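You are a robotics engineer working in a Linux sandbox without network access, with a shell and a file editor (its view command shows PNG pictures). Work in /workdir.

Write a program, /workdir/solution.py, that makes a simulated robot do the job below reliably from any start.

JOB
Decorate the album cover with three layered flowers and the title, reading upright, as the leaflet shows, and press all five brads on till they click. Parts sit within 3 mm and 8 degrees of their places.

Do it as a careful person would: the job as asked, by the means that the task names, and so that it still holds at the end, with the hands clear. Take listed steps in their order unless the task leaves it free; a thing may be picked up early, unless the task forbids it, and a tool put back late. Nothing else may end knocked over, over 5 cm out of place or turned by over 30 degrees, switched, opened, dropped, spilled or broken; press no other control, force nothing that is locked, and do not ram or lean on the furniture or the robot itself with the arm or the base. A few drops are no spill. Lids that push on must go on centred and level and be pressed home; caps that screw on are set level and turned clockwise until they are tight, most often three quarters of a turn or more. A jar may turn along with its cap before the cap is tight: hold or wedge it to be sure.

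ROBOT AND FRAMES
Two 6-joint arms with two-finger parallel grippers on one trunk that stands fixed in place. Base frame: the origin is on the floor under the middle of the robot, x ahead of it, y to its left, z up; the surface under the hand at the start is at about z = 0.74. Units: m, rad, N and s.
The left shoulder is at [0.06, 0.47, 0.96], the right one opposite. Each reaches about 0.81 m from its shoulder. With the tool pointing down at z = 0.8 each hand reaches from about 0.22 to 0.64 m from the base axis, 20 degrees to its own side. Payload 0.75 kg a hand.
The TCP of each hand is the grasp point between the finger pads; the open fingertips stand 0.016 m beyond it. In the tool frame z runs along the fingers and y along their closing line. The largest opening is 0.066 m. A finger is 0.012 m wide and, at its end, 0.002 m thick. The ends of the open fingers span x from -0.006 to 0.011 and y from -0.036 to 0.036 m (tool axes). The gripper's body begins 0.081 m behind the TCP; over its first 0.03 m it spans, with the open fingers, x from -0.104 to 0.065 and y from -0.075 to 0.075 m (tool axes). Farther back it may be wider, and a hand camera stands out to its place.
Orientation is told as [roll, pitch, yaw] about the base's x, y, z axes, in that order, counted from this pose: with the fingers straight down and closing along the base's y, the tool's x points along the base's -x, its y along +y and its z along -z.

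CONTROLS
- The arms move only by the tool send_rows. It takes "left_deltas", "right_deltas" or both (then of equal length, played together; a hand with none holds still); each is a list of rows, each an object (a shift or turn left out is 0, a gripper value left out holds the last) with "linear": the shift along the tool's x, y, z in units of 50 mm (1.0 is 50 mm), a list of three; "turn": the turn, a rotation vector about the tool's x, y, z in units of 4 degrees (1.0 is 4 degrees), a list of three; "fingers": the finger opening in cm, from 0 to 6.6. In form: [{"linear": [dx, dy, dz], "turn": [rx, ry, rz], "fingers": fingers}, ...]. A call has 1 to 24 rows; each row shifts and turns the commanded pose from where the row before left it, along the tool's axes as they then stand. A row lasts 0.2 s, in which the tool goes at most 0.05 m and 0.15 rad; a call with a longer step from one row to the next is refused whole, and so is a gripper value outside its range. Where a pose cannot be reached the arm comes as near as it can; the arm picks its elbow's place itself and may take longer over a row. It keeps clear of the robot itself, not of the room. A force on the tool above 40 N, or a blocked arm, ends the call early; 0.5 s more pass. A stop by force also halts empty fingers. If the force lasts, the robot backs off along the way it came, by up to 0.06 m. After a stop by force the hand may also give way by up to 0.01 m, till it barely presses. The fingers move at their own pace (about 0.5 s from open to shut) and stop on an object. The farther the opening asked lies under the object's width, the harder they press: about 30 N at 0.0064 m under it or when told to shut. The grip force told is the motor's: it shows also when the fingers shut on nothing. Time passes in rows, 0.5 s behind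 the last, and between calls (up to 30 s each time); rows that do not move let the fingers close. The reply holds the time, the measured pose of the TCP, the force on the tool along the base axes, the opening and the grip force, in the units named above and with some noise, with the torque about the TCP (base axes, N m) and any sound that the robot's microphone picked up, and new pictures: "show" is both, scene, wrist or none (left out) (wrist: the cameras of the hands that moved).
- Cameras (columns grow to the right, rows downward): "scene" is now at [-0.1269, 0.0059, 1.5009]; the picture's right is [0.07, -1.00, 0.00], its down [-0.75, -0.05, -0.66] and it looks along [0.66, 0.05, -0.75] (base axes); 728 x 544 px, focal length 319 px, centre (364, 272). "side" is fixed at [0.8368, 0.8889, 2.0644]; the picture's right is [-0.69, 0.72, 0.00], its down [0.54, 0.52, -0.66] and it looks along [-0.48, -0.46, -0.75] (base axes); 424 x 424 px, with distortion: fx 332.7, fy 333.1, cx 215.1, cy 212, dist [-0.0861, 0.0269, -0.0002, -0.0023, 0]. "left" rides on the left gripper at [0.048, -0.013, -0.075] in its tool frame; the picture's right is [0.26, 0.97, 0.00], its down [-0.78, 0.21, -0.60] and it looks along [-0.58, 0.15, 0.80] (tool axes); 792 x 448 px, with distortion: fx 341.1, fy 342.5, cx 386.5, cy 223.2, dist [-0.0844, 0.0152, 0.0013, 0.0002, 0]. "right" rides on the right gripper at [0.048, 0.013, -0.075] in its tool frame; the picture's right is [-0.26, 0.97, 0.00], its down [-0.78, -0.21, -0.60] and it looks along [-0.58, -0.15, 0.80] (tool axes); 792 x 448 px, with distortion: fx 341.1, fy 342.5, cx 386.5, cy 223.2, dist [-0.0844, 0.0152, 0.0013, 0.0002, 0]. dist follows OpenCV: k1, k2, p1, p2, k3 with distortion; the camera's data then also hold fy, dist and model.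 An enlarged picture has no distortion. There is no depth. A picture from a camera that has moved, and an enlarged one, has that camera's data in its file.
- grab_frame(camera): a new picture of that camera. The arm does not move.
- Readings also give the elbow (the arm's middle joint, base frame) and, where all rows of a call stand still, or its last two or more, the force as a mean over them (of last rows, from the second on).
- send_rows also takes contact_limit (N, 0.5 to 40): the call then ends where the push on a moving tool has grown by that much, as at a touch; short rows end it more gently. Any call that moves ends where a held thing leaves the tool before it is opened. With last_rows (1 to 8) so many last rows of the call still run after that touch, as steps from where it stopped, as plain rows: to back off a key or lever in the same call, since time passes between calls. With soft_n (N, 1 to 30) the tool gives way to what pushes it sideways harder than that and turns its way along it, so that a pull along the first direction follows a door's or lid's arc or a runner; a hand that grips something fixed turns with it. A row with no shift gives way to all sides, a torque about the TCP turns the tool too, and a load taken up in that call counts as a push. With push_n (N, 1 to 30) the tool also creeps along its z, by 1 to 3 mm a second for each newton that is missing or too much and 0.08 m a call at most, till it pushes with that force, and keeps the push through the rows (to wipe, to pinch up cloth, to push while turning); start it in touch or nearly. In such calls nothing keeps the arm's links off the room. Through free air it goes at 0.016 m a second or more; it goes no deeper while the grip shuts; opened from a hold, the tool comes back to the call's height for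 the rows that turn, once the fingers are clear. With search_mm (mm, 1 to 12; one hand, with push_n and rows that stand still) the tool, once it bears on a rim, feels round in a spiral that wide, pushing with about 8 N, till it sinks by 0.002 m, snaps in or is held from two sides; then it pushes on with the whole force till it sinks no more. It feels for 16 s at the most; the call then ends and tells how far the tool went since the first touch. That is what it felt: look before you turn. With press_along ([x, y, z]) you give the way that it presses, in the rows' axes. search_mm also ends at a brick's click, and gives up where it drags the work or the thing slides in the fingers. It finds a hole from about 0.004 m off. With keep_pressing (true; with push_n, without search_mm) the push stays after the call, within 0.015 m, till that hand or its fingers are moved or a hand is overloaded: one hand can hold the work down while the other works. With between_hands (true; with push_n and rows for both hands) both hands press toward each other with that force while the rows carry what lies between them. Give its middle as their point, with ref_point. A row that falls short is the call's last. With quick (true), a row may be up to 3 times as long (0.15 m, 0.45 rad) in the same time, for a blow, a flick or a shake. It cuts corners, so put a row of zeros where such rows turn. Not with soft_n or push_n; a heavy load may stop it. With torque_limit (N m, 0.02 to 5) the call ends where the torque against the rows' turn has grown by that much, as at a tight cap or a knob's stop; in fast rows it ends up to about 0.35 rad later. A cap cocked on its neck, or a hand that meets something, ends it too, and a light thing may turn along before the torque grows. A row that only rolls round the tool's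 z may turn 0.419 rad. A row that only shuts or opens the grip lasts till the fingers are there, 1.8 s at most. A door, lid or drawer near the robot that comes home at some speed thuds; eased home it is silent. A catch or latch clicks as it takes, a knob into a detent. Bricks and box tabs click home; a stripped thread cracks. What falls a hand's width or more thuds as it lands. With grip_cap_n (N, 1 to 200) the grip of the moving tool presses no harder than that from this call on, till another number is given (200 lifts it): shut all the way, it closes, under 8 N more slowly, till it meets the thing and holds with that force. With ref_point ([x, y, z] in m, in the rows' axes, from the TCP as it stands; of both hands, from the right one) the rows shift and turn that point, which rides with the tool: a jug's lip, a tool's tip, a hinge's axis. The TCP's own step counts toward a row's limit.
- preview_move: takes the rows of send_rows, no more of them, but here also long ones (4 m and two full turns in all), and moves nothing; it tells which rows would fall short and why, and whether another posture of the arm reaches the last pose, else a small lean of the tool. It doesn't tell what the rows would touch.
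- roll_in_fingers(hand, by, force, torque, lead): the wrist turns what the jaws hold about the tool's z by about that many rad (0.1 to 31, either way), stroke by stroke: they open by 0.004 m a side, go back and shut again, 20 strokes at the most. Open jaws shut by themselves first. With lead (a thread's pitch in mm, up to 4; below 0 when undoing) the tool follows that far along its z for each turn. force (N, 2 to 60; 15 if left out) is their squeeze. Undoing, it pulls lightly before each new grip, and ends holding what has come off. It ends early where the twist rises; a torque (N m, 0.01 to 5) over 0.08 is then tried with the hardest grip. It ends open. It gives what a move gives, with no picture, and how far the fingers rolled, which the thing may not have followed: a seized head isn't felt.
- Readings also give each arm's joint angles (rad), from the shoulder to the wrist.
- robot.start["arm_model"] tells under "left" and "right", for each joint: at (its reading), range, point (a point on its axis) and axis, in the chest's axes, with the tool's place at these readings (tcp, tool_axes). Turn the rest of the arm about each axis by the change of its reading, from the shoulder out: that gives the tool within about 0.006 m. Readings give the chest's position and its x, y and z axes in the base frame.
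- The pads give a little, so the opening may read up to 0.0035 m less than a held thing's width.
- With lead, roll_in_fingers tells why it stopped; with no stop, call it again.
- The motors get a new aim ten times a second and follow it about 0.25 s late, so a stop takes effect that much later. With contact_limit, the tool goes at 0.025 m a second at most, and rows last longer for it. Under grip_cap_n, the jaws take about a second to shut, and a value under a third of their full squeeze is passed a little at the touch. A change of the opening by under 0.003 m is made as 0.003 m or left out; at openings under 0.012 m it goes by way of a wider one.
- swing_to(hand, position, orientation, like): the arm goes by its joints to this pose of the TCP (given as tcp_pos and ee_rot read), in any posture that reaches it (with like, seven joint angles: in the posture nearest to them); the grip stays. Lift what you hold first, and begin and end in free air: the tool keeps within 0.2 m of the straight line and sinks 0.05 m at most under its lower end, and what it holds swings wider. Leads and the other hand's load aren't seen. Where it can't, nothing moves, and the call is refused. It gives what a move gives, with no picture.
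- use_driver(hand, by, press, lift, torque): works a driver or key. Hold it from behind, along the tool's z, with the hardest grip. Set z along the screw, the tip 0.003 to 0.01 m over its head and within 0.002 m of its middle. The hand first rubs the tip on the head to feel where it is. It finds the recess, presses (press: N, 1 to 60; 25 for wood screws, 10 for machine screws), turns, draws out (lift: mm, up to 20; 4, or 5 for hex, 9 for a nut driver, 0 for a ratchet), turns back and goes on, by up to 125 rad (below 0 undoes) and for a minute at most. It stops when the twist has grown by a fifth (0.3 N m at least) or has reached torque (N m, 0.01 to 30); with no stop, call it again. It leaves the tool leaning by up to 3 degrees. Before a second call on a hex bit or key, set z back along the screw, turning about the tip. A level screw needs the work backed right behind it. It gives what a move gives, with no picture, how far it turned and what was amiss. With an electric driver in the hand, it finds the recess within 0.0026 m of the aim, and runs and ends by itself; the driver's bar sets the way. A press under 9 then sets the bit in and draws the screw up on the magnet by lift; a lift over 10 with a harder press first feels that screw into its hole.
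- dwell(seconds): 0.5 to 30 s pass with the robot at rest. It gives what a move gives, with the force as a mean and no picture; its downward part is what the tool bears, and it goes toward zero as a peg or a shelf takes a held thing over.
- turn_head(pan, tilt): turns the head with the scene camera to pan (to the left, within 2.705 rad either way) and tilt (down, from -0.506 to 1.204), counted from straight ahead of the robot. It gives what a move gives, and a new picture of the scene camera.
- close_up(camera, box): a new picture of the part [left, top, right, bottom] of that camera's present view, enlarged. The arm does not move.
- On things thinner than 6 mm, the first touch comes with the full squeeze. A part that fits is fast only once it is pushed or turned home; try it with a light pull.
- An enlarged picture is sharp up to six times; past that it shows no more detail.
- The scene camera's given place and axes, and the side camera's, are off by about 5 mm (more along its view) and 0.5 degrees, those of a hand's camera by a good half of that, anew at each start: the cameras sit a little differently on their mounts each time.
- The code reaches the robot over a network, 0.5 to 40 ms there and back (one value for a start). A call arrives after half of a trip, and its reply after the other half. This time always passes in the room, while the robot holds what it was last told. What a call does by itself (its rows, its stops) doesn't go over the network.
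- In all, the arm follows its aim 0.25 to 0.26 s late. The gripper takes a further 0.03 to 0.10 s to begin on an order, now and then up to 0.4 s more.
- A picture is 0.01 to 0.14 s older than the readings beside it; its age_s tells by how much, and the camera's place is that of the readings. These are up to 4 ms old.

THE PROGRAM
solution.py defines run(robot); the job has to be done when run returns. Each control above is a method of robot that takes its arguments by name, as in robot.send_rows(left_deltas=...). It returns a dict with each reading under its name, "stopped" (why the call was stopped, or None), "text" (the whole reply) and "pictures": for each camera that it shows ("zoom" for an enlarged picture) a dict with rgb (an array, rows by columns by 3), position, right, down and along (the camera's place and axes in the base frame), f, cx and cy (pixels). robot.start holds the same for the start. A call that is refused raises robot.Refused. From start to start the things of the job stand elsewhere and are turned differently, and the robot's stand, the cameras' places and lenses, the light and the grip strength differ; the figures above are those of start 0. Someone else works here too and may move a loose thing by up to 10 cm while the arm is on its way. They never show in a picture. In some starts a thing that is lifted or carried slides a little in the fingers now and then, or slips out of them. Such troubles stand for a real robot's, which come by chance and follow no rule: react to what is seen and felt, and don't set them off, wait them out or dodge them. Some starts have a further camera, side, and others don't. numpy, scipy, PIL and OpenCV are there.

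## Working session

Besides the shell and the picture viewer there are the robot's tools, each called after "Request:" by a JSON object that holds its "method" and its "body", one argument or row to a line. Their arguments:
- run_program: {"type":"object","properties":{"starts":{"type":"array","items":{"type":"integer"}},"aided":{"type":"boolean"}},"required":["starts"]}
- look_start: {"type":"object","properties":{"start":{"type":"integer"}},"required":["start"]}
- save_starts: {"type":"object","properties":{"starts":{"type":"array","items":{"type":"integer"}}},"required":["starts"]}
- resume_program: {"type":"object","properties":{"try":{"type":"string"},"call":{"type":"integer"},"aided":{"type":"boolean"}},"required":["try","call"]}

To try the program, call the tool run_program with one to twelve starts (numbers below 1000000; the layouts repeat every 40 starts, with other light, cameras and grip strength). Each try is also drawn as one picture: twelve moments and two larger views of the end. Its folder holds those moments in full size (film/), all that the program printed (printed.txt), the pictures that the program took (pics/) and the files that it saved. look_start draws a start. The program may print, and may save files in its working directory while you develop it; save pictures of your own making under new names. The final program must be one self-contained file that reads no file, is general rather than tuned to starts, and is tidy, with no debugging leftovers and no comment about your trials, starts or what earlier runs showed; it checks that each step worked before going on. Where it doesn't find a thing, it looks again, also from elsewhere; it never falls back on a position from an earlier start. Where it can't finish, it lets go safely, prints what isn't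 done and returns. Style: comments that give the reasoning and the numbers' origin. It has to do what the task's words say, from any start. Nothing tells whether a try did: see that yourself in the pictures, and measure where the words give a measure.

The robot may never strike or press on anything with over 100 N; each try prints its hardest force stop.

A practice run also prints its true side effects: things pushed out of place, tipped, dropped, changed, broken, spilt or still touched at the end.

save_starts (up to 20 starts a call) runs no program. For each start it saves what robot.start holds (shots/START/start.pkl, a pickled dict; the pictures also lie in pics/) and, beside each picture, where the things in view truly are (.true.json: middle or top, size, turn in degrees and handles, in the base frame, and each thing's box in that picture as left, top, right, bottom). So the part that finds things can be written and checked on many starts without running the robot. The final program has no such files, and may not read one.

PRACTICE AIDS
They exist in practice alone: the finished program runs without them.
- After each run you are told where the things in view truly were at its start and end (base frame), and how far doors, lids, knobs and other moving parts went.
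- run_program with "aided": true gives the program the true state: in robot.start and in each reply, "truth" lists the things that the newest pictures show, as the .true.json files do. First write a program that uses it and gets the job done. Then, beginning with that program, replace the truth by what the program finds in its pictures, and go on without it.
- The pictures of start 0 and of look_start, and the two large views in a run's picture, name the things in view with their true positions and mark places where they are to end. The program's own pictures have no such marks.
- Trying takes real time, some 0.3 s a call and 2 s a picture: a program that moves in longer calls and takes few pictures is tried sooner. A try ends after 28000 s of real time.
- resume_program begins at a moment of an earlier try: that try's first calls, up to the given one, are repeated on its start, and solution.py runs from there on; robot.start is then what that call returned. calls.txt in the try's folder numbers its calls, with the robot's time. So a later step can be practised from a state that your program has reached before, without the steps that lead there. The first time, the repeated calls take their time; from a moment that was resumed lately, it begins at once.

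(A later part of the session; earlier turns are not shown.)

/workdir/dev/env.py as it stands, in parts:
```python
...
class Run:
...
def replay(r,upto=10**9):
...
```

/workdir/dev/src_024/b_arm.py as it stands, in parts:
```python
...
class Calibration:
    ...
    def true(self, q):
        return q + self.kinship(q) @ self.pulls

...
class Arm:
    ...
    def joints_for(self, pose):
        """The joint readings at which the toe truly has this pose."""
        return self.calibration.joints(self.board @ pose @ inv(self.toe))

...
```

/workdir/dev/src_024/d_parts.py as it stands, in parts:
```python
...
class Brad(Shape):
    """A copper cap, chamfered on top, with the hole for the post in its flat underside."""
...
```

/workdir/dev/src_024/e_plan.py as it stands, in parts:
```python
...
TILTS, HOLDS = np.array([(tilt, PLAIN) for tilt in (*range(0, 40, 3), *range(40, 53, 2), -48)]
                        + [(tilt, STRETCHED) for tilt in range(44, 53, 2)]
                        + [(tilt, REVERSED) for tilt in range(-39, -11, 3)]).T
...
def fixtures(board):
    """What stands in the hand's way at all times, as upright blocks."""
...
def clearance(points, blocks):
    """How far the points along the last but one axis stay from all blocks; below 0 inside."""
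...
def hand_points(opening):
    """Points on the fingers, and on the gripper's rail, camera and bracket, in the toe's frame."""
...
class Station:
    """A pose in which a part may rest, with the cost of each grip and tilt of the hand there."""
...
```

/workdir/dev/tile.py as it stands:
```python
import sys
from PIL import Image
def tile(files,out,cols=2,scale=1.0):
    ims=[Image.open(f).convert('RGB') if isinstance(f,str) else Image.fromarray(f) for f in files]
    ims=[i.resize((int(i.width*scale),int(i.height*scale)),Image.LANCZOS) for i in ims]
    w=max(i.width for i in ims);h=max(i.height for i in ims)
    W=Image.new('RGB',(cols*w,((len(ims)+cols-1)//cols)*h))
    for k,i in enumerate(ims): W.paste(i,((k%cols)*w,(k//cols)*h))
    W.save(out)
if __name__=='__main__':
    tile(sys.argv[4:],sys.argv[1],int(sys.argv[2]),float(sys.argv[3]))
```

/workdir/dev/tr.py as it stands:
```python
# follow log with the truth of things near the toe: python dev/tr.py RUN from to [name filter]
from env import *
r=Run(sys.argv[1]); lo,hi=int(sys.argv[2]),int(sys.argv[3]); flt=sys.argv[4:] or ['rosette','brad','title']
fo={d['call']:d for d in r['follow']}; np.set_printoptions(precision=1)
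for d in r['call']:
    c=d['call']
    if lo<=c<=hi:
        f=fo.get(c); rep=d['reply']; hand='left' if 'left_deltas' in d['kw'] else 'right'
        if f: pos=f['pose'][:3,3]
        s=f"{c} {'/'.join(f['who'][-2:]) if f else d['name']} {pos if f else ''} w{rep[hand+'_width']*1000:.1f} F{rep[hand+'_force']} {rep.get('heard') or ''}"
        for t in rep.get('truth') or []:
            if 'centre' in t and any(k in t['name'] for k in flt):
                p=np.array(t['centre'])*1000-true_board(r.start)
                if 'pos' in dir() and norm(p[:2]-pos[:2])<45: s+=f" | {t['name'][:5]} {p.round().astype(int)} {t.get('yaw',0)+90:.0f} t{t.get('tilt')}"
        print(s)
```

Request:
{"method": "run_program", "body": {
  "starts": [101,61,62,102,75,118,40,44],
  "aided": true
}}

```text
start 101: the program ran to its end; ended at 1055 s after 662 calls; force stops 0; side effects: none; picture: runs/024_start101/film.png
truly, at the start (base frame, m): large paper rosette middle [0.545, 0.245, 0.772], turned -90.0 degrees; large paper rosette middle [0.365, 0.245, 0.772], turned -90.0 degrees; large paper rosette middle [0.455, 0.245, 0.772], turned -90.0 degrees; medium paper rosette middle [0.365, 0.155, 0.772], turned -90.0 degrees; medium paper rosette middle [0.455, 0.155, 0.772], turned -90.0 degrees; medium paper rosette middle [0.545, 0.155, 0.772], turned -90.0 degrees; small paper rosette middle [0.455, -0.27, 0.772], turned -90.0 degrees; small paper rosette middle [0.545, -0.27, 0.772], turned -90.0 degrees; small paper rosette middle [0.365, -0.27, 0.772], turned -90.0 degrees; title plate middle [0.35, -0.02, 0.77], turned -90.0 degrees; copper brad middle [0.386, -0.146, 0.763], turned 154.0 degrees; copper brad middle [0.645, -0.092, 0.745],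 turned 61.0 degrees; copper brad middle [0.344, -0.347, 0.763], turned -1.0 degrees; copper brad middle [0.338, -0.121, 0.763], turned 106.0 degrees; copper brad middle [0.647, -0.295, 0.745], turned -112.0 degrees; cover project board middle [0.465, -0.02, 0.757], turned -90.0 degrees
truly, at the end (base frame, m): large paper rosette middle [0.449, 0.037, 0.763], turned -89.0 degrees; large paper rosette middle [0.554, 0.024, 0.763], turned -90.0 degrees; large paper rosette middle [0.559, -0.076, 0.763], turned -91.0 degrees; medium paper rosette middle [0.449, 0.038, 0.768], turned -90.0 degrees; medium paper rosette middle [0.555, 0.024, 0.768], turned -88.0 degrees; medium paper rosette middle [0.56, -0.075, 0.768], turned -91.0 degrees; small paper rosette middle [0.45, 0.038, 0.772], turned -91.0 degrees; small paper rosette middle [0.554, 0.024, 0.772], turned -88.0 degrees; small paper rosette middle [0.56, -0.076, 0.772], turned -90.0 degrees; title plate middle [0.454, -0.066, 0.763], turned -90.0 degrees; copper brad middle [0.56, -0.075, 0.78], turned -87.0 degrees; copper brad middle [0.455, -0.102, 0.77], turned 41.0 degrees; copper brad middle [0.45, 0.038, 0.78], turned 131.0 degrees; copper brad middle [0.555, 0.025, 0.78], turned 129.0 degrees; copper brad middle [0.455, -0.028, 0.77], turned -121.0 degrees; cloth middle [0.674, 0.483, 0.746], its own corners [[0.536, 0.585, 0.743], [0.535, 0.378, 0.745], [0.825, 0.403, 0.741], [0.812, 0.541, 0.741]], 59% lying open
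real 2296 cpu 202 {'swing_to': [16, 66], 'turn_head+pic': [1, 3], 'close_up+pic': [24, 22], 'send_rows': [491, 1510], 'send_rows+pic': [130, 386]}

start 61: the program ran to its end; ended at 1135 s after 710 calls; force stops 0; side effects: none; picture: runs/024_start61/film.png
truly, at the start (base frame, m): large paper rosette middle [0.545, 0.245, 0.772], turned -90.0 degrees; large paper rosette middle [0.365, 0.245, 0.772], turned -90.0 degrees; large paper rosette middle [0.455, 0.245, 0.772], turned -90.0 degrees; medium paper rosette middle [0.365, 0.155, 0.772], turned -90.0 degrees; medium paper rosette middle [0.455, 0.155, 0.772], turned -90.0 degrees; medium paper rosette middle [0.545, 0.155, 0.772], turned -90.0 degrees; small paper rosette middle [0.455, -0.27, 0.772], turned -90.0 degrees; small paper rosette middle [0.545, -0.27, 0.772], turned -90.0 degrees; small paper rosette middle [0.365, -0.27, 0.772], turned -90.0 degrees; title plate middle [0.35, -0.02, 0.77], turned -90.0 degrees; copper brad middle [0.386, -0.146, 0.763], turned 154.0 degrees; copper brad middle [0.645, -0.092, 0.745], turned 61.0 degrees; copper brad middle [0.344, -0.347, 0.763], turned -1.0 degrees; copper brad middle [0.338, -0.121, 0.763], turned 106.0 degrees; copper brad middle [0.647, -0.295, 0.745], turned -112.0 degrees; cover project board middle [0.465, -0.02, 0.757], turned -90.0 degrees
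truly, at the end (base frame, m): large paper rosette middle [0.45, 0.037, 0.763], turned -89.0 degrees; large paper rosette middle [0.555, 0.024, 0.763], turned -90.0 degrees; large paper rosette middle [0.56, -0.075, 0.763], turned -90.0 degrees; medium paper rosette middle [0.45, 0.037, 0.768], turned -89.0 degrees; medium paper rosette middle [0.555, 0.024, 0.768], turned -88.0 degrees; medium paper rosette middle [0.559, -0.075, 0.768], turned -91.0 degrees; small paper rosette middle [0.45, 0.037, 0.772], turned -93.0 degrees; small paper rosette middle [0.554, 0.024, 0.772], turned -90.0 degrees; small paper rosette middle [0.559, -0.075, 0.772], turned -88.0 degrees; title plate middle [0.454, -0.066, 0.763], turned -90.0 degrees; copper brad middle [0.554, 0.024, 0.78], turned 107.0 degrees; copper brad middle [0.454, -0.103, 0.77], turned 42.0 degrees; copper brad middle [0.449, 0.037, 0.78], turned -72.0 degrees; copper brad middle [0.559, -0.076, 0.78], turned 72.0 degrees; copper brad middle [0.454, -0.029, 0.77], turned -32.0 degrees; cloth middle [0.674, 0.483, 0.746], its own corners [[0.536, 0.585, 0.743], [0.535, 0.378, 0.745], [0.825, 0.403, 0.741], [0.812, 0.541, 0.741]], 59% lying open
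Looking again: the brad 1 is no longer where it was seen.
real 2347 cpu 221 {'swing_to': [21, 89], 'turn_head+pic': [1, 2], 'close_up+pic': [30, 29], 'send_rows': [526, 1547], 'send_rows+pic': [132, 387]}

start 62: the program ran to its end; ended at 572 s after 257 calls; force stops 0; side effects: none; picture: runs/024_start62/film.png
truly, at the start (base frame, m): large paper rosette middle [0.645, 0.295, 0.772], turned -90.0 degrees; large paper rosette middle [0.465, 0.295, 0.772], turned -90.0 degrees; large paper rosette middle [0.555, 0.295, 0.772], turned -90.0 degrees; medium paper rosette middle [0.465, 0.205, 0.772], turned -90.0 degrees; medium paper rosette middle [0.555, 0.205, 0.772], turned -90.0 degrees; medium paper rosette middle [0.645, 0.205, 0.772], turned -90.0 degrees; small paper rosette middle [0.555, -0.22, 0.772], turned -90.0 degrees; small paper rosette middle [0.645, -0.22, 0.772], turned -90.0 degrees; small paper rosette middle [0.465, -0.22, 0.772], turned -90.0 degrees; title plate middle [0.45, 0.03, 0.77], turned -90.0 degrees; copper brad middle [0.483, -0.116, 0.763], turned 124.0 degrees; copper brad middle [0.681, -0.127, 0.763], turned 71.0 degrees; copper brad middle [0.551, -0.196, 0.763], turned -83.0 degrees; copper brad middle [0.412, -0.206, 0.763], turned 66.0 degrees; copper brad middle [0.438, -0.045, 0.763], turned -44.0 degrees; cover project board middle [0.565, 0.03, 0.757], turned -90.0 degrees
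truly, at the end (base frame, m): large paper rosette middle [0.645, 0.295, 0.772], turned -90.0 degrees; large paper rosette middle [0.655, 0.075, 0.763], turned -90.0 degrees; large paper rosette middle [0.661, -0.024, 0.778], turned 47.0 degrees; medium paper rosette middle [0.465, 0.205, 0.772], turned -90.0 degrees; medium paper rosette middle [0.555, 0.205, 0.772], turned -90.0 degrees; medium paper rosette middle [0.645, 0.205, 0.772], turned -90.0 degrees; small paper rosette middle [0.555, -0.22, 0.772], turned -90.0 degrees; small paper rosette middle [0.645, -0.22, 0.772], turned -90.0 degrees; small paper rosette middle [0.465, -0.22, 0.772], turned -90.0 degrees; title plate middle [0.45, 0.03, 0.77], turned -90.0 degrees; copper brad middle [0.483, -0.116, 0.763], turned 124.0 degrees; copper brad middle [0.681, -0.127, 0.763], turned 71.0 degrees; copper brad middle [0.551, -0.196, 0.763], turned -83.0 degrees; copper brad middle [0.412, -0.206, 0.763], turned 66.0 degrees; copper brad middle [0.438, -0.045, 0.763], turned -44.0 degrees
Looking again: no hand gets at the large red rosette.
Looking again: no hand gets at the large red rosette.
Stopped: the large red rosette could not be put in its place.
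Not done: large red rosette, large white rosette, medium orange rosette, medium pink rosette, medium brown rosette, small white rosette, small yellow rosette, small teal rosette, title, brad 1, brad 2, brad 3, brad 4, brad 5
real 1073 cpu 174 {'swing_to': [15, 58], 'turn_head+pic': [1, 4], 'close_up+pic': [30, 38], 'send_rows': [162, 575], 'send_rows+pic': [49, 130]}

start 102: the program ran to its end; ended at 871 s after 544 calls; force stops 0; side effects: none; picture: runs/024_start102/film.png
truly, at the start (base frame, m): large paper rosette middle [0.645, 0.295, 0.772], turned -90.0 degrees; large paper rosette middle [0.465, 0.295, 0.772], turned -90.0 degrees; large paper rosette middle [0.555, 0.295, 0.772], turned -90.0 degrees; medium paper rosette middle [0.465, 0.205, 0.772], turned -90.0 degrees; medium paper rosette middle [0.555, 0.205, 0.772], turned -90.0 degrees; medium paper rosette middle [0.645, 0.205, 0.772], turned -90.0 degrees; small paper rosette middle [0.555, -0.22, 0.772], turned -90.0 degrees; small paper rosette middle [0.645, -0.22, 0.772], turned -90.0 degrees; small paper rosette middle [0.465, -0.22, 0.772], turned -90.0 degrees; title plate middle [0.45, 0.03, 0.77], turned -90.0 degrees; copper brad middle [0.483, -0.116, 0.763], turned 124.0 degrees; copper brad middle [0.681, -0.127, 0.763], turned 71.0 degrees; copper brad middle [0.551, -0.196, 0.763], turned -83.0 degrees; copper brad middle [0.412, -0.206, 0.763], turned 66.0 degrees; copper brad middle [0.438, -0.045, 0.763], turned -45.0 degrees; cover project board middle [0.565, 0.03, 0.757], turned -90.0 degrees
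truly, at the end (base frame, m): large paper rosette middle [0.55, 0.088, 0.763], turned -89.0 degrees; large paper rosette middle [0.655, 0.075, 0.763], turned -91.0 degrees; large paper rosette middle [0.659, -0.025, 0.763], turned 42.0 degrees; medium paper rosette middle [0.55, 0.088, 0.768], turned -89.0 degrees; medium paper rosette middle [0.654, 0.076, 0.768], turned -90.0 degrees; medium paper rosette middle [0.659, -0.025, 0.768], turned 114.0 degrees; small paper rosette middle [0.55, 0.089, 0.772], turned -89.0 degrees; small paper rosette middle [0.655, 0.075, 0.772], turned -90.0 degrees; small paper rosette middle [0.66, -0.024, 0.772], turned 150.0 degrees; title plate middle [0.554, -0.015, 0.763], turned -90.0 degrees; copper brad middle [0.483, -0.116, 0.763], turned 124.0 degrees; copper brad middle [0.681, -0.127, 0.763], turned 71.0 degrees; copper brad middle [0.551, -0.196, 0.763], turned -83.0 degrees; copper brad middle [0.433, -0.114, 0.763], turned 12.0 degrees; copper brad middle [0.655, 0.075, 0.78], turned -49.0 degrees; cover project board middle [0.565, 0.03, 0.757], turned -90.0 degrees
Looking again: no hand gets at the brad 2.
Looking again: no hand gets at the brad 2.
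Looking again: no hand gets at the brad 2.
Looking again: no hand gets at the brad 2.
Looking again: no hand gets at the brad 2.
Looking again: no hand gets at the brad 2.
Looking again: no hand gets at the brad 2.
Looking again: no hand gets at the brad 2.
ine 1686, in install
    NOTE('trouble', text=str(trouble))
    ~~~~^^^^^^^^^^^^^^^^^^^^^^^^^^^^^^
  File "solution.py", line 1743, in NOTE
    if tag=='trouble' and sum(e['tag']=='trouble' and 'no longer' not in e['text'] for e in LOG)>=8 or Recorder.n>1000 and tag=='move': raise RuntimeError('dev limit')
                                                                                                                                        ^^^^^^^^^^^^^^^^^^^^^^^^^^^^^^^
RuntimeError: dev limit

real 1924 cpu 169 {'swing_to': [15, 56], 'turn_head+pic': [1, 3], 'close_up+pic': [12, 12], 'send_rows': [406, 1236], 'send_rows+pic': [110, 345]}

start 75: the program ran to its end; ended at 854 s after 545 calls; force stops 0; side effects: none; picture: runs/024_start75/film.png
truly, at the start (base frame, m): large paper rosette middle [0.545, 0.245, 0.772], turned -90.0 degrees; large paper rosette middle [0.365, 0.245, 0.772], turned -90.0 degrees; large paper rosette middle [0.455, 0.245, 0.772], turned -90.0 degrees; medium paper rosette middle [0.365, 0.155, 0.772], turned -90.0 degrees; medium paper rosette middle [0.455, 0.155, 0.772], turned -90.0 degrees; medium paper rosette middle [0.545, 0.155, 0.772], turned -90.0 degrees; small paper rosette middle [0.455, -0.27, 0.772], turned -90.0 degrees; small paper rosette middle [0.545, -0.27, 0.772], turned -90.0 degrees; small paper rosette middle [0.365, -0.27, 0.772], turned -90.0 degrees; title plate middle [0.35, -0.02, 0.77], turned -90.0 degrees; copper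 brad middle [0.318, -0.243, 0.763], turned 129.0 degrees; copper brad middle [0.646, -0.121, 0.745], turned -132.0 degrees; copper brad middle [0.38, -0.235, 0.763], turned 0.0 degrees; copper brad middle [0.337, -0.168, 0.763], turned 149.0 degrees; copper brad middle [0.304, -0.131, 0.763], turned 129.0 degrees; cover project board middle [0.465, -0.02, 0.757], turned -90.0 degrees
truly, at the end (base frame, m): large paper rosette middle [0.449, 0.037, 0.763], turned -89.0 degrees; large paper rosette middle [0.554, 0.024, 0.763], turned -90.0 degrees; large paper rosette middle [0.559, -0.075, 0.763], turned -91.0 degrees; medium paper rosette middle [0.449, 0.037, 0.768], turned -89.0 degrees; medium paper rosette middle [0.554, 0.024, 0.768], turned -90.0 degrees; medium paper rosette middle [0.559, -0.075, 0.768], turned -91.0 degrees; small paper rosette middle [0.449, 0.037, 0.772], turned -91.0 degrees; small paper rosette middle [0.554, 0.024, 0.772], turned -90.0 degrees; small paper rosette middle [0.559, -0.076, 0.772], turned -91.0 degrees; title plate middle [0.454, -0.066, 0.763], turned -90.0 degrees; copper brad middle [0.454, -0.029, 0.77], turned -162.0 degrees; copper brad middle [0.454, -0.103, 0.77], turned -122.0 degrees; copper brad middle [0.449, 0.037, 0.78], turned 101.0 degrees; copper brad middle [0.559, -0.076, 0.78], turned -143.0 degrees; copper brad middle [0.554, 0.024, 0.78], turned 161.0 degrees; cloth middle [0.674, 0.483, 0.746], its own corners [[0.536, 0.585, 0.743], [0.535, 0.378, 0.745], [0.825, 0.403, 0.741], [0.812, 0.541, 0.741]], 59% lying open
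real 1776 cpu 152 {'swing_to': [15, 61], 'turn_head+pic': [1, 3], 'close_up+pic': [18, 18], 'send_rows': [395, 1101], 'send_rows+pic': [116, 345]}

start 118: the program ran to its end; ended at 927 s after 608 calls; force stops 0; side effects: none; picture: runs/024_start118/film.png
truly, at the start (base frame, m): large paper rosette middle [0.545, 0.245, 0.772], turned -90.0 degrees; large paper rosette middle [0.365, 0.245, 0.772], turned -90.0 degrees; large paper rosette middle [0.455, 0.245, 0.772], turned -90.0 degrees; medium paper rosette middle [0.365, 0.155, 0.772], turned -90.0 degrees; medium paper rosette middle [0.455, 0.155, 0.772], turned -90.0 degrees; medium paper rosette middle [0.545, 0.155, 0.772], turned -90.0 degrees; small paper rosette middle [0.455, -0.27, 0.772], turned -90.0 degrees; small paper rosette middle [0.545, -0.27, 0.772], turned -90.0 degrees; small paper rosette middle [0.365, -0.27, 0.772], turned -90.0 degrees; title plate middle [0.35, -0.02, 0.77], turned -90.0 degrees; copper brad middle [0.355, -0.294, 0.763], turned 85.0 degrees; copper brad middle [0.647, -0.092, 0.745], turned 4.0 degrees; copper brad middle [0.618, -0.308, 0.763], turned 125.0 degrees; copper brad middle [0.463, -0.237, 0.763], turned -42.0 degrees; cover project board middle [0.465, -0.02, 0.757], turned -90.0 degrees; fern album cover middle [0.505, -0.02, 0.769], turned -90.0 degrees
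truly, at the end (base frame, m): large paper rosette middle [0.45, 0.037, 0.763], turned -89.0 degrees; large paper rosette middle [0.554, 0.025, 0.763], turned -90.0 degrees; large paper rosette middle [0.559, -0.075, 0.763], turned -91.0 degrees; medium paper rosette middle [0.449, 0.037, 0.768], turned -90.0 degrees; medium paper rosette middle [0.555, 0.025, 0.768], turned -90.0 degrees; medium paper rosette middle [0.559, -0.076, 0.768], turned -90.0 degrees; small paper rosette middle [0.45, 0.037, 0.772], turned -86.0 degrees; small paper rosette middle [0.555, 0.025, 0.772], turned -90.0 degrees; title plate middle [0.454, -0.066, 0.763], turned -90.0 degrees; copper brad middle [0.554, 0.025, 0.78], turned -19.0 degrees; copper brad middle [0.454, -0.028, 0.77], turned -173.0 degrees; copper brad middle [0.454, -0.102, 0.77], turned -26.0 degrees; copper brad middle [0.449, 0.038, 0.78], turned 9.0 degrees; cloth middle [0.674, 0.483, 0.746], its own corners [[0.536, 0.586, 0.743], [0.535, 0.378, 0.745], [0.825, 0.403, 0.741], [0.811, 0.542, 0.741]], 59% lying open
real 1975 cpu 163 {'swing_to': [15, 58], 'turn_head+pic': [1, 3], 'close_up+pic': [18, 19], 'send_rows': [453, 1282], 'send_rows+pic': [121, 356]}

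start 40: the program ran to its end; ended at 951 s after 608 calls; force stops 0; side effects: none; picture: runs/024_start40/film.png
truly, at the start (base frame, m): large paper rosette middle [0.545, 0.295, 0.772], turned -90.0 degrees; large paper rosette middle [0.365, 0.295, 0.772], turned -90.0 degrees; large paper rosette middle [0.455, 0.295, 0.772], turned -90.0 degrees; medium paper rosette middle [0.365, 0.205, 0.772], turned -90.0 degrees; medium paper rosette middle [0.455, 0.205, 0.772], turned -90.0 degrees; medium paper rosette middle [0.545, 0.205, 0.772], turned -90.0 degrees; small paper rosette middle [0.455, -0.22, 0.772], turned -90.0 degrees; small paper rosette middle [0.545, -0.22, 0.772], turned -90.0 degrees; small paper rosette middle [0.365, -0.22, 0.772], turned -90.0 degrees; title plate middle [0.35, 0.03, 0.77], turned -90.0 degrees; copper brad middle [0.448, -0.151, 0.763], turned 9.0 degrees; copper brad middle [0.649, -0.185, 0.745], turned 51.0 degrees; copper brad middle [0.323, -0.156, 0.763], turned -159.0 degrees; copper brad middle [0.392, -0.179, 0.763], turned 116.0 degrees; copper brad middle [0.577, -0.156, 0.763], turned -54.0 degrees; cover project board middle [0.465, 0.03, 0.757], turned -90.0 degrees
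truly, at the end (base frame, m): large paper rosette middle [0.449, 0.087, 0.763], turned -89.0 degrees; large paper rosette middle [0.554, 0.075, 0.763], turned -91.0 degrees; large paper rosette middle [0.56, -0.025, 0.763], turned -91.0 degrees; medium paper rosette middle [0.45, 0.087, 0.768], turned -91.0 degrees; medium paper rosette middle [0.555, 0.075, 0.768], turned -87.0 degrees; medium paper rosette middle [0.56, -0.025, 0.768], turned -91.0 degrees; small paper rosette middle [0.45, 0.087, 0.772], turned -91.0 degrees; small paper rosette middle [0.555, 0.074, 0.772], turned -91.0 degrees; small paper rosette middle [0.56, -0.026, 0.772], turned -89.0 degrees; title plate middle [0.455, -0.015, 0.763], turned -90.0 degrees; copper brad middle [0.45, 0.087, 0.78], turned 98.0 degrees; copper brad middle [0.455, -0.053, 0.77], turned 65.0 degrees; copper brad middle [0.555, 0.074, 0.78], turned -110.0 degrees; copper brad middle [0.455, 0.021, 0.77], turned 177.0 degrees; copper brad middle [0.56, -0.026, 0.78], turned -22.0 degrees; cloth middle [0.674, 0.533, 0.746], its own corners [[0.536, 0.635, 0.743], [0.535, 0.428, 0.745], [0.825, 0.453, 0.741], [0.812, 0.591, 0.741]], 59% lying open
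real 2046 cpu 169 {'swing_to': [19, 72], 'turn_head+pic': [1, 3], 'close_up+pic': [18, 16], 'send_rows': [444, 1314], 'send_rows+pic': [126, 366]}

start 44: the program ran to its end; ended at 864 s after 615 calls; force stops 0; side effects: none; picture: runs/024_start44/film.png
truly, at the start (base frame, m): large paper rosette middle [0.595, 0.345, 0.772], turned -90.0 degrees; large paper rosette middle [0.415, 0.345, 0.772], turned -90.0 degrees; large paper rosette middle [0.505, 0.345, 0.772], turned -90.0 degrees; medium paper rosette middle [0.415, 0.255, 0.772], turned -90.0 degrees; medium paper rosette middle [0.505, 0.255, 0.772], turned -90.0 degrees; medium paper rosette middle [0.595, 0.255, 0.772], turned -90.0 degrees; small paper rosette middle [0.505, -0.17, 0.772], turned -90.0 degrees; small paper rosette middle [0.595, -0.17, 0.772], turned -90.0 degrees; small paper rosette middle [0.415, -0.17, 0.772], turned -90.0 degrees; title plate middle [0.4, 0.08, 0.77], turned -90.0 degrees; copper brad middle [0.499, -0.146, 0.763], turned -168.0 degrees; cover project board middle [0.515, 0.08, 0.757], turned -90.0 degrees; fern album cover middle [0.555, 0.08, 0.769], turned -90.0 degrees
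truly, at the end (base frame, m): large paper rosette middle [0.499, 0.139, 0.763], turned -90.0 degrees; large paper rosette middle [0.605, 0.125, 0.763], turned -90.0 degrees; large paper rosette middle [0.61, 0.025, 0.763], turned -91.0 degrees; medium paper rosette middle [0.5, 0.138, 0.768], turned -90.0 degrees; medium paper rosette middle [0.604, 0.125, 0.768], turned -89.0 degrees; medium paper rosette middle [0.609, 0.025, 0.768], turned -91.0 degrees; small paper rosette middle [0.499, 0.138, 0.772], turned -89.0 degrees; small paper rosette middle [0.605, 0.125, 0.772], turned -91.0 degrees; small paper rosette middle [0.61, 0.025, 0.772], turned -90.0 degrees; title plate middle [0.504, 0.036, 0.763], turned -90.0 degrees; copper brad middle [0.505, 0.072, 0.77], turned 123.0 degrees; copper brad middle [0.5, 0.138, 0.78], turned -1.0 degrees; copper brad middle [0.505, -0.002, 0.77], turned -107.0 degrees
Looking again: the brad 1 is no longer where it was seen.
real 1852 cpu 141 {'swing_to': [19, 61], 'turn_head+pic': [1, 3], 'close_up+pic': [18, 19], 'send_rows': [456, 1185], 'send_rows+pic': [121, 346]}
```

```bash
cd /workdir/dev; cat tlf; ./tlf 024_start62 95 260 | cut -c1-200 | head -70
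```

```text
#!/bin/bash
python /workdir/dev/tl.py "$@" | grep -v " look \|brad  q\|TEXT stopped" | sed 's/SURVEY.*/SURVEY/; s/ free z[-0-9.]* q[0-9.]*//; s/ lean 0.00//; s/  */ /g' | cut -c1-200
97 gripped pic 23 pose[ -9.6 265.1 15. 1. ] quality 0.84 before[-10.1 265.2 9.1 54.6] toe[ -9.7 264.9 9.6 54.3] take[-10.1 265.2 9. 54.3] width 49.00 TRUE[-10. 265. 14.] 0.0 t0
111 found pic 24 pose[-120.3 -119.9 2.5 90.4] quality 0.84 TRUE[-120. -120. 2.] 90.0 t0
111 MOVE large red rosette 22.3 right [-127.1 -119.9 1.2] (0, 48) [ 90.3 -59.8 18.2] (45, 48)
115 found pic 25 pose[-120. -119.8 2.5 90.3] quality 0.82 TRUE[-120. -120. 2.] 90.0 t0
121 gripped pic 26 pose[-120.3 -119.7 2.7 89.6] quality 0.83 before[-126.3 -119.2 1.4 -179.6] toe[-126.8 -119.8 1.6 -179.9] take[-126.9 -119.8 1.2 -179.7] width 49.00 TRUE[-120. -120. 2.] 90.0 t0
127 held pic 27 pose[ 97.7 -54.2 52.3 135.4] quality 0.83 change [-0. -0. -0.1 0.2] width 49.00 off[ 2.5 0.8 46.8] TRUE[ 97. -54. 52.] 136.0 t0
129 held pic 28 pose[ 93.8 -54.2 28.2 135.3] quality 0.83 change [ 0. -0.1 -0.1 0.1] width 49.00 off[-1.3 0.8 22.7] TRUE[ 93. -54. 28.] 135.0 t1
142 sunk above[ 96.5 -54.2 29.3 134.9] pose[ 97.4 -52.9 23.2 134.9] tip 24.50 off[ 2.3 2.1 17.7]
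143 held pic 29 pose[ 96.2 -53.8 22.9 134.8] quality 0.89 change [ 0.1 0.3 -0.4 -0.1] width 49.00 off[ 1.1 1.2 17.4] TRUE[ 96. -53. 23.] 135.0 t2
149 missing pic 30 pose[ 95.1 -55. 5.5 135. ] TRUE[ 96. -54. 20.] 137.0 t32
151 missing pic 31 pose[ 95.1 -55. 5.5 135. ] TRUE[ 96. -54. 20.] 137.0 t32
159 SURVEY
162 missing pic 38 pose[ 5.4 -216. 2.5 -0. ] TRUE[ 96. -54. 20.] 137.0 t32
162 missing pic 38 pose[ 5.4 -146. 2.5 -0. ] TRUE[ 96. -54. 20.] 137.0 t32
162 missing pic 38 pose[ 5.4 -76. 2.5 -0. ] TRUE[ 96. -54. 20.] 137.0 t32
162 missing pic 38 pose[ 75.4 -216. 2.5 -0. ] TRUE[ 96. -54. 20.] 137.0 t32
162 missing pic 38 pose[ 75.4 -146. 2.5 -0. ] TRUE[ 96. -54. 20.] 137.0 t32
162 missing pic 38 pose[ 75.4 -76. 2.5 -0. ] TRUE[ 96. -54. 20.] 137.0 t32
162 missing pic 38 pose[ 145.4 -216. 2.5 -0. ] TRUE[ 96. -54. 20.] 137.0 t32
162 missing pic 38 pose[ 145.4 -146. 2.5 -0. ] TRUE[ 96. -54. 20.] 137.0 t32
162 missing pic 38 pose[145.4 -76. 2.5 -0. ] TRUE[ 96. -54. 20.] 137.0 t32
164 missing pic 39 pose[ -58. -154.9 2.5 -0. ] TRUE[ 96. -54. 20.] 137.0 t32
164 missing pic 39 pose[-58. -84.9 2.5 -0. ] TRUE[ 96. -54. 20.] 137.0 t32
164 missing pic 39 pose[-58. -14.9 2.5 -0. ] TRUE[90. 45. 5.] 0.0 t0
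164 missing pic 39 pose[ 12. -154.9 2.5 -0. ] TRUE[ 96. -54. 20.] 137.0 t32
164 missing pic 39 pose[ 12. -84.9 2.5 -0. ] TRUE[ 96. -54. 20.] 137.0 t32
164 missing pic 39 pose[ 12. -14.9 2.5 -0. ] TRUE[ 96. -54. 20.] 137.0 t32
164 missing pic 39 pose[ 82. -154.9 2.5 -0. ] TRUE[ 96. -54. 20.] 137.0 t32
164 missing pic 39 pose[ 82. -84.9 2.5 -0. ] TRUE[ 96. -54. 20.] 137.0 t32
164 found pic 39 pose[ 96. -54.1 19.7 136.7] quality 0.64 lean 31.34 TRUE[ 96. -54. 20.] 137.0 t32
164 trouble text no hand gets at the large red rosette
166 missing pic 40 pose[ 96. -54.1 19.7 136.7] TRUE[ 96. -54. 20.] 137.0 t32
174 SURVEY
177 missing pic 47 pose[ 5.2 -215.4 2.5 -0. ] TRUE[ 96. -54. 20.] 137.0 t32
177 missing pic 47 pose[ 5.2 -145.4 2.5 -0. ] TRUE[ 96. -54. 20.] 137.0 t32
177 missing pic 47 pose[ 5.2 -75.4 2.5 -0. ] TRUE[ 96. -54. 20.] 137.0 t32
177 missing pic 47 pose[ 75.2 -215.4 2.5 -0. ] TRUE[ 96. -54. 20.] 137.0 t32
177 missing pic 47 pose[ 75.2 -145.4 2.5 -0. ] TRUE[ 96. -54. 20.] 137.0 t32
177 missing pic 47 pose[ 75.2 -75.4 2.5 -0. ] TRUE[ 96. -54. 20.] 137.0 t32
177 missing pic 47 pose[ 145.2 -215.4 2.5 -0. ] TRUE[ 96. -54. 20.] 137.0 t32
177 missing pic 47 pose[ 145.2 -145.4 2.5 -0. ] TRUE[ 96. -54. 20.] 137.0 t32
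177 missing pic 47 pose[145.2 -75.4 2.5 -0. ] TRUE[ 96. -54. 20.] 137.0 t32
179 missing pic 48 pose[ -59.1 -154.6 2.5 -0. ] TRUE[ 96. -54. 20.] 137.0 t32
179 missing pic 48 pose[-59.1 -84.6 2.5 -0. ] TRUE[ 96. -54. 20.] 137.0 t32
179 missing pic 48 pose[-59.1 -14.6 2.5 -0. ] TRUE[90. 45. 5.] 0.0 t0
179 missing pic 48 pose[ 10.9 -154.6 2.5 -0. ] TRUE[ 96. -54. 20.] 137.0 t32
179 missing pic 48 pose[ 10.9 -84.6 2.5 -0. ] TRUE[ 96. -54. 20.] 137.0 t32
179 missing pic 48 pose[ 10.9 -14.6 2.5 -0. ] TRUE[ 96. -54. 20.] 137.0 t32
179 missing pic 48 pose[ 80.9 -154.6 2.5 -0. ] TRUE[ 96. -54. 20.] 137.0 t32
179 missing pic 48 pose[ 80.9 -84.6 2.5 -0. ] TRUE[ 96. -54. 20.] 137.0 t32
179 found pic 48 pose[ 96.5 -54. 18.7 136.4] quality 0.64 lean 31.04 TRUE[ 96. -54. 20.] 137.0 t32
179 trouble text no hand gets at the large red rosette
181 missing pic 49 pose[ 96.5 -54. 18.7 136.4] TRUE[ 96. -54. 20.] 137.0 t32
189 SURVEY
192 missing pic 56 pose[ 3.7 -217.4 2.5 -0. ] TRUE[ 96. -54. 20.] 137.0 t32
192 missing pic 56 pose[ 3.7 -147.4 2.5 -0. ] TRUE[ 96. -54. 20.] 137.0 t32
192 missing pic 56 pose[ 3.7 -77.4 2.5 -0. ] TRUE[ 96. -54. 20.] 137.0 t32
192 missing pic 56 pose[ 73.7 -217.4 2.5 -0. ] TRUE[ 96. -54. 20.] 137.0 t32
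192 missing pic 56 pose[ 73.7 -147.4 2.5 -0. ] TRUE[ 96. -54. 20.] 137.0 t32
192 missing pic 56 pose[ 73.7 -77.4 2.5 -0. ] TRUE[ 96. -54. 20.] 137.0 t32
192 missing pic 56 pose[ 143.7 -217.4 2.5 -0. ] TRUE[ 96. -54. 20.] 137.0 t32
192 missing pic 56 pose[ 143.7 -147.4 2.5 -0. ] TRUE[ 96. -54. 20.] 137.0 t32
192 missing pic 56 pose[143.7 -77.4 2.5 -0. ] TRUE[ 96. -54. 20.] 137.0 t32
194 missing pic 57 pose[ -59. -155.2 2.5 -0. ] TRUE[ 96. -54. 20.] 137.0 t32
194 missing pic 57 pose[-59. -85.2 2.5 -0. ] TRUE[ 96. -54. 20.] 137.0 t32
194 missing pic 57 pose[-59. -15.2 2.5 -0. ] TRUE[90. 45. 5.] 0.0 t0
194 missing pic 57 pose[ 11. -155.2 2.5 -0. ] TRUE[ 96. -54. 20.] 137.0 t32
194 missing pic 57 pose[ 11. -85.2 2.5 -0. ] TRUE[ 96. -54. 20.] 137.0 t32
194 missing pic 57 pose[ 11. -15.2 2.5 -0. ] TRUE[ 96. -54. 20.] 137.0 t32
194 missing pic 57 pose[ 81. -155.2 2.5 -0. ] TRUE[ 96. -54. 20.] 137.0 t32
```

```bash
cd /workdir/dev; ./tlf 024_start102 480 545 | cut -c1-200 | head -40; python pr.py 24 24 | tail -50
```

```text
482 found pic 103 pose[-126.3 -75.4 5. -0. ] quality 0.85 TRUE[-127. -75. 5.] 45.0 t0
489 gripped pic 104 pose[-125.7 -75.6 6.2 -0. ] quality 0.71 before[-127.8 -74.9 2.2 159.7] toe[-127.1 -75. 3.4 160.2] take[-127.7 -74.9 2.2 160. ] width 12.50 TRUE[-126. -75. 6.] 42.0 t3
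493 held pic 105 pose[92.7 44.8 54.9 -0.3] quality 0.86 change [-0.2 0. 0. 0. ] width 12.50 off[ 2.5 -0.3 31.9] TRUE[92. 45. 55.] 42.0 t4
495 held pic 106 pose[88.5 46.3 32. -0.3] quality 0.89 change [ 0.1 -0. 0. 0. ] width 12.50 off[-1.7 1.2 9. ] TRUE[88. 47. 32.] 42.0 t3
499 sunk above[90.5 44.7 30.2 -0.7] pose[89.7 45.1 24.1 -0.7] tip 27.00 off[-0.5 -0.1 1.1]
500 held pic 107 pose[90. 45.3 23.9 -0.7] quality 0.72 change [ 0.1 0. -0. 0. ] width 12.50 off[-0.3 0.1 0.9] TRUE[89. 46. 24.] 42.0 t4
505 found pic 108 pose[90.1 45.2 23. -0. ] quality 0.88 TRUE[90. 45. 24.] 42.0 t0
505 MOVE brad 1 2.4 left [90.1 45.2 28. ] (-25, 42) [90.1 45.2 28. ] (-25, 42)
507 found pic 109 pose[90.2 45.2 23. -0. ] quality 0.87 TRUE[90. 45. 24.] 42.0 t0
514 press force 6 clicks 0 read [6.3, -4.2, 11.0] pose[ 91.4 45.2 28.7 155.5] off[1.1 0.1 5.7]
515 TEXT heard: snap
515 press force 10 clicks 1 read [7.3, -4.9, 13.7] pose[ 91.1 45.1 27.5 155.6] off[ 0.8 -0. 4.5]
517 trouble text no hand gets at the brad 2
523 missing pic 110 pose[-153.2 -236. 5. -0. ] TRUE[-138. -169. 5.] 98.0 t1
531 SURVEY
531 trouble text no hand gets at the brad 2
534 found pic 117 pose[ -82.2 -145.9 5. -0. ] quality 0.93 TRUE[ -82. -146. 5.] 214.0 t0
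534 trouble text no hand gets at the brad 2
536 found pic 118 pose[ -82.2 -145.9 5. -0. ] quality 0.93 TRUE[ -82. -146. 5.] 214.0 t0
536 trouble text no hand gets at the brad 2
538 found pic 119 pose[ -82.3 -145.8 5. -0. ] quality 0.89 TRUE[ -82. -146. 5.] 214.0 t0
538 trouble text no hand gets at the brad 2
540 found pic 120 pose[ -82.2 -145.9 5. -0. ] quality 0.94 TRUE[ -82. -146. 5.] 214.0 t0
540 trouble text no hand gets at the brad 2
542 found pic 121 pose[ -82.2 -145.9 5. -0. ] quality 0.93 TRUE[ -82. -146. 5.] 214.0 t0
542 trouble text no hand gets at the brad 2
544 found pic 122 pose[ -82.2 -145.9 5. -0. ] quality 0.95 TRUE[ -82. -146. 5.] 214.0 t0
544 trouble text no hand gets at the brad 2
101 l tilt 34 q2 1.05 F [ 2.3 -0.3] 12.3 [1.  1.1] 6.7 | 6 [0.7 1.2] 6.3 | 10 [0.4 1. ] 5.9 | 14 [0.2 1. ] 5.2*
118 r tilt 27 q2 1.06 F [1.9 0.4] 12.6 [ 0.8 -0.8] 6.5 | 6 [ 0.5 -1. ] 6.1 | 10 [ 0.4 -1. ] 5.7 | 14 [ 0.2 -1.2] 4.9*
118 r tilt 27 q2 1.15 T [1.8 0.3] 11.7 [ 1.6 -0.7] 7.6 | 6 [ 1.3 -0.8] 7.3 | 10 [ 1.2 -0.8] 7.1 | 14 [ 1.1 -0.8] 6.1*
118 r tilt 26 q2 1.62 T [ 1.1 -0.8] 10.4 [ 0.6 -1.2] 7.5 | 6 [-0.4 -1. ] 6.7 | 10 [-0.3 -1. ] 6.7 | 14 [-0.3 -1.1] 5.9*
40 l tilt 30 q2 1.06 F [ 1.5 -0.7] 11.7 [0.9 0.5] 6.7 | 6 [0.8 0.6] 6.4 | 10 [0.7 0.7] 6.2 | 14 [1.  0.5] 5.3*
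40 r tilt 27 q2 1.11 T [ 1.5 -0.1] 11.1 [ 0.9 -0.3] 7.0 | 6 [ 0.4 -0.5] 6.5 | 10 [ 0.5 -0.4] 6.5 | 14 [ 0.5 -0.8] 5.6*
40 r tilt 24 q2 1.12 T [ 1.7 -1.7] 12.1 [ 0.5 -0.6] 7.6 | 6 [ 0.4 -0.5] 7.3 | 10 [ 0.1 -0.2] 6.8 | 14 [ 0.2 -0.5] 5.9*
61 r tilt 27 q2 1.03 F [ 1.6 -0.2] 11.5 [1.  0.4] 6.4 | 6 [0.8 0.3] 6.0 | 10 [0.6 0.1] 5.8 | 14 [0.5 0.2] 4.9*
61 r tilt 23 q2 1.57 T [ 2.1 -1.4] 11.5 [ 1.3 -1.6] 7.5 | 6 [ 0.6 -1.1] 6.2 | 10 [ 0.7 -1.2] 6.1 | 14 [ 0.6 -1.1] 6.1 | 18 [ 0.5 -1.3] 5.8*
75 r tilt 24 q2 1.56 T [ 1.3 -0.4] 11.5 [0.1 0.3] 7.6 | 6 [0.1 0.3] 7.2 | 10 [-0.4 -0. ] 6.4 | 14 [-0.3  0.1] 5.9*
31 presses; count by steps [ 0  2 19  9  1]
above [ 1.72 -0.15] [0.46 0.62]
touch [ 1.15 -0.14] [0.6 0.6]
first [ 0.82 -0.15] [0.52 0.57]
last [ 0.63 -0.27] [0.44 0.55]
```

```bash
cd /workdir/dev; cat > t33.py <<'EOF'
from env import *
for name in ('024_start102','024_start62','021_start142','021_start62','021_start102'):
    r=Run(name); J=replay(r)
    place=r['survey'][0]['parts'][11][2]
    arm=J.arms[1]; blocks=fixtures(J.board)
    st=Station(Brad(),place,[arm],blocks,True)
    q=arm.joints_for(st.toes)
    f,b=(points @ np.swapaxes(st.toes[..., :3, :3], -1, -2) + st.toes[..., None, :3, 3] for points in hand_points(21))
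    cb=clearance(b,blocks)
    print(name,'toe',arm.toe[:3,3],st.least_cost, 'offs',(arm.calibration.true(q[4,-11])-q[4,-11]).round(3)*1000)
    for k in np.flatnonzero(TILTS>=48):
        print('  ',TILTS[k],HOLDS[k],[(i*10,q[i,k,1:3].round(3).tolist(),q[i,k,[4,5]].round(2).tolist(),cb[i,k].round(1).item(),st.costs[arm][i,k].round(1).item()) for i in (3,4,5)])
EOF
python t33.py; python tr.py 024_start62 128 150
```

```text
024_start102 toe [-0.33  3.22  9.99] inf offs [ 10.  -0.   3. -32. -23. -55.]
   48 0 [(30, [1.215, 0.64], [0.48, -2.78], 1.3, inf), (40, [1.209, 0.652], [0.47, 3.01], 9.3, inf), (50, [1.251, 0.567], [0.57, 2.61], 9.3, inf)]
   50 0 [(30, [1.195, 0.702], [0.41, -2.73], -2.2, inf), (40, [1.189, 0.713], [0.39, 2.98], 4.4, inf), (50, [1.227, 0.637], [0.5, 2.53], 4.4, inf)]
   52 0 [(30, [1.179, 0.754], [0.34, -2.66], -1.8, inf), (40, [1.174, 0.765], [0.32, 2.93], -0.5, inf), (50, [1.209, 0.693], [0.45, 2.43], -0.5, inf)]
   48 1 [(30, [1.212, 0.647], [0.48, -2.78], 1.3, inf), (40, [1.206, 0.659], [0.46, 3.01], 9.3, inf), (50, [1.247, 0.575], [0.57, 2.61], 9.3, inf)]
   50 1 [(30, [1.192, 0.709], [0.41, -2.73], -2.4, inf), (40, [1.186, 0.72], [0.39, 2.98], 4.4, inf), (50, [1.223, 0.644], [0.5, 2.52], 4.4, inf)]
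   52 1 [(30, [1.176, 0.761], [0.34, -2.65], -2.1, inf), (40, [1.171, 0.771], [0.32, 2.93], -0.5, inf), (50, [1.206, 0.7], [0.44, 2.42], -0.5, inf)]
024_start62 toe [-3.49  2.24 18.48] 16.121561267221637 offs [ 10.   4.  -2. -28. -23. -49.]
   48 0 [(30, [1.214, 0.642], [0.48, -2.8], 1.3, inf), (40, [1.21, 0.65], [0.47, 3.0], 9.3, inf), (50, [1.255, 0.559], [0.58, 2.6], 9.3, inf)]
   50 0 [(30, [1.193, 0.705], [0.41, -2.74], -2.3, inf), (40, [1.189, 0.713], [0.39, 2.96], 4.4, 16.1), (50, [1.229, 0.631], [0.51, 2.51], 4.4, inf)]
   52 0 [(30, [1.177, 0.758], [0.34, -2.67], -2.0, inf), (40, [1.174, 0.765], [0.32, 2.91], -0.5, inf), (50, [1.211, 0.689], [0.45, 2.41], -0.5, inf)]
   48 1 [(30, [1.211, 0.649], [0.48, -2.8], 1.3, inf), (40, [1.206, 0.657], [0.47, 2.99], 9.3, inf), (50, [1.251, 0.567], [0.57, 2.59], 9.3, inf)]
   50 1 [(30, [1.19, 0.711], [0.4, -2.74], -2.6, inf), (40, [1.186, 0.719], [0.39, 2.96], 4.4, 17.1), (50, [1.225, 0.638], [0.51, 2.51], 4.4, inf)]
   52 1 [(30, [1.174, 0.764], [0.34, -2.67], -2.2, inf), (40, [1.171, 0.772], [0.32, 2.9], -0.5, inf), (50, [1.207, 0.696], [0.45, 2.41], -0.5, inf)]
021_start142 toe [-3.49  2.31 16.44] 17.239136584986113 offs [ 12.   3.  -0. -30. -23. -56.]
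   48 0 [(30, [1.209, 0.655], [0.47, -2.77], 1.3, inf), (40, [1.203, 0.667], [0.46, 3.01], 9.3, inf), (50, [1.244, 0.584], [0.56, 2.6], 9.3, inf)]
   50 0 [(30, [1.189, 0.716], [0.4, -2.72], -2.3, inf), (40, [1.183, 0.727], [0.38, 2.97], 4.4, inf), (50, [1.22, 0.652], [0.5, 2.52], 4.4, inf)]
   52 0 [(30, [1.173, 0.768], [0.33, -2.64], -2.0, inf), (40, [1.169, 0.779], [0.31, 2.92], -0.5, inf), (50, [1.203, 0.708], [0.44, 2.41], -0.5, inf)]
   48 1 [(30, [1.206, 0.661], [0.47, -2.77], 1.3, inf), (40, [1.2, 0.673], [0.45, 3.01], 9.3, inf), (50, [1.24, 0.591], [0.56, 2.6], 9.3, inf)]
   50 1 [(30, [1.185, 0.723], [0.4, -2.71], -2.6, inf), (40, [1.18, 0.734], [0.38, 2.97], 4.4, 17.2), (50, [1.217, 0.659], [0.49, 2.51], 4.4, 25.1)]
   52 1 [(30, [1.17, 0.774], [0.33, -2.64], -2.2, inf), (40, [1.165, 0.785], [0.31, 2.92], -0.5, inf), (50, [1.2, 0.715], [0.44, 2.41], -0.5, inf)]
021_start62 toe [-4.77  2.9  22.13] 13.81678953505726 offs [  6.   7.  -3. -30. -22. -49.]
   48 0 [(30, [1.185, 0.69], [0.45, -2.79], 1.3, inf), (40, [1.185, 0.693], [0.45, 2.98], 9.3, inf), (50, [1.228, 0.605], [0.56, 2.57], 9.3, inf)]
   50 0 [(30, [1.167, 0.748], [0.37, -2.73], -2.3, inf), (40, [1.166, 0.751], [0.37, 2.93], 4.4, 13.8), (50, [1.205, 0.67], [0.5, 2.48], 4.4, 17.8)]
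   52 0 [(30, [1.152, 0.798], [0.3, -2.66], -2.0, inf), (40, [1.152, 0.801], [0.31, 2.87], -0.5, inf), (50, [1.189, 0.725], [0.44, 2.38], -0.5, inf)]
   48 1 [(30, [1.182, 0.696], [0.44, -2.79], 1.3, inf), (40, [1.182, 0.699], [0.44, 2.97], 9.3, 13.8), (50, [1.224, 0.612], [0.56, 2.57], 9.3, inf)]
   50 1 [(30, [1.164, 0.754], [0.37, -2.73], -2.6, inf), (40, [1.163, 0.757], [0.37, 2.93], 4.4, 15.2), (50, [1.202, 0.677], [0.49, 2.48], 4.4, 17.9)]
   52 1 [(30, [1.149, 0.804], [0.3, -2.65], -2.2, inf), (40, [1.149, 0.807], [0.3, 2.87], -0.5, inf), (50, [1.186, 0.732], [0.44, 2.37], -0.5, inf)]
021_start102 toe [-0.33  3.21  9.99] 26.28955808347043 offs [  9.   1.   3. -30. -22. -56.]
   48 0 [(30, [1.211, 0.651], [0.47, -2.77], 1.3, inf), (40, [1.205, 0.663], [0.46, 3.01], 9.3, inf), (50, [1.245, 0.581], [0.56, 2.6], 9.3, inf)]
   50 0 [(30, [1.191, 0.711], [0.4, -2.72], -2.2, inf), (40, [1.186, 0.723], [0.38, 2.98], 4.4, inf), (50, [1.222, 0.648], [0.5, 2.52], 4.4, inf)]
   52 0 [(30, [1.176, 0.762], [0.34, -2.64], -1.8, inf), (40, [1.171, 0.773], [0.31, 2.93], -0.5, inf), (50, [1.205, 0.703], [0.44, 2.42], -0.5, inf)]
   48 1 [(30, [1.207, 0.657], [0.47, -2.77], 1.3, inf), (40, [1.202, 0.67], [0.45, 3.01], 9.3, inf), (50, [1.241, 0.588], [0.56, 2.6], 9.3, inf)]
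   50 1 [(30, [1.188, 0.718], [0.4, -2.71], -2.4, inf), (40, [1.182, 0.729], [0.38, 2.98], 4.4, inf), (50, [1.219, 0.655], [0.49, 2.51], 4.4, 26.3)]
   52 1 [(30, [1.173, 0.769], [0.33, -2.64], -2.1, inf), (40, [1.168, 0.779], [0.31, 2.93], -0.5, inf), (50, [1.202, 0.71], [0.44, 2.41], -0.5, inf)]
128 thread/line [ 89.4 -59.1  28.4] w49.0 F[0.0, 0.9, 2.3]  | large [ 94 -54  29] 135 t1
129 send_rows  w49.0 F[-2.6, -1.8, 2.5]  | large [ 93 -54  28] 135 t1
130 thread/settle [ 92.2 -57.2  32.2] w49.0 F[-4.9, -3.8, 0.8]  | large [ 96 -52  33] 134 t1
131 thread/settle [ 93.3 -59.   32.2] w49.0 F[4.1, 2.4, -0.3]  | large [ 97 -54  33] 135 t0
132 thread/settle [ 90.6 -59.2  26.7] w49.0 F[-0.3, -0.6, 0.0]  | large [ 95 -54  28] 135 t0
133 thread/settle [ 92.6 -58.   31.9] w49.0 F[-2.2, -1.8, -1.0]  | large [ 97 -53  33] 135 t0
134 thread/settle [ 89.9 -60.7  23.7] w49.0 F[6.6, 4.2, -1.0]  | large [ 94 -56  25] 135 t0
135 thread/settle [ 91.1 -60.6  25.3] w49.0 F[-3.5, -2.3, 0.2]  | large [ 95 -56  27] 136 t1
136 thread/settle [ 93.9 -58.3  32. ] w49.0 F[-5.2, -3.1, -0.8]  | large [ 98 -53  33] 135 t1
137 thread/settle [ 90.4 -58.9  26.5] w49.0 F[2.7, 0.7, -0.6]  | large [ 95 -54  28] 135 t0
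138 thread/settle [ 92.1 -58.9  27.6] w49.0 F[3.2, 2.3, -1.5]  | large [ 96 -54  29] 135 t0
139 thread/settle [ 93.1 -58.8  31.6] w49.0 F[-7.1, -3.2, 0.9]  | large [ 97 -54  33] 135 t0
140 thread/settle [ 92.  -59.   28.3] w49.0 F[5.7, 2.9, -0.1]  | large [ 96 -54  30] 135 t0
141 thread/sink [ 91.7 -58.6  22.3] w49.0 F[-10.7, -6.6, 3.8]  | large [ 96 -54  23] 135 t0
142 thread/sink [ 92.9 -57.7  22.3] w49.0 F[-2.9, -2.0, 4.5]  | large [ 96 -53  23] 135 t2
143 send_rows  w49.0 F[-2.7, -2.5, 4.8]  | large [ 96 -53  23] 135 t2
144 lay_down/line [ 91.6 -58.5  22.3] w49.0 F[11.0, 6.6, -3.6]  | large [ 96 -53  23] 135 t2
145 carry/let_go [ 92.3 -58.4  24.3] w49.0 F[-4.9, -3.2, -0.9]  | large [ 97 -53  26] 136 t2
146 send_rows  w58.8 F[-4.0, -2.0, -0.6]  | large [ 96 -54  20] 137 t32
147 lift/sink [ 95.8 -56.   37. ] w58.8 F[1.9, 1.7, -2.5]  | large [ 96 -54  20] 137 t32
148 lift/line [ 94.9 -56.5  45.9] w58.8 F[1.9, 0.0, -2.0]  | large [ 96 -54  20] 137 t32
149 send_rows  w58.8 F[1.8, 1.8, -3.2]  | large [ 96 -54  20] 137 t32
150 look_from_above/travel [ 60.1 -81.7  50.1] w65.8 F[8.4, 5.0, -3.8] 
```

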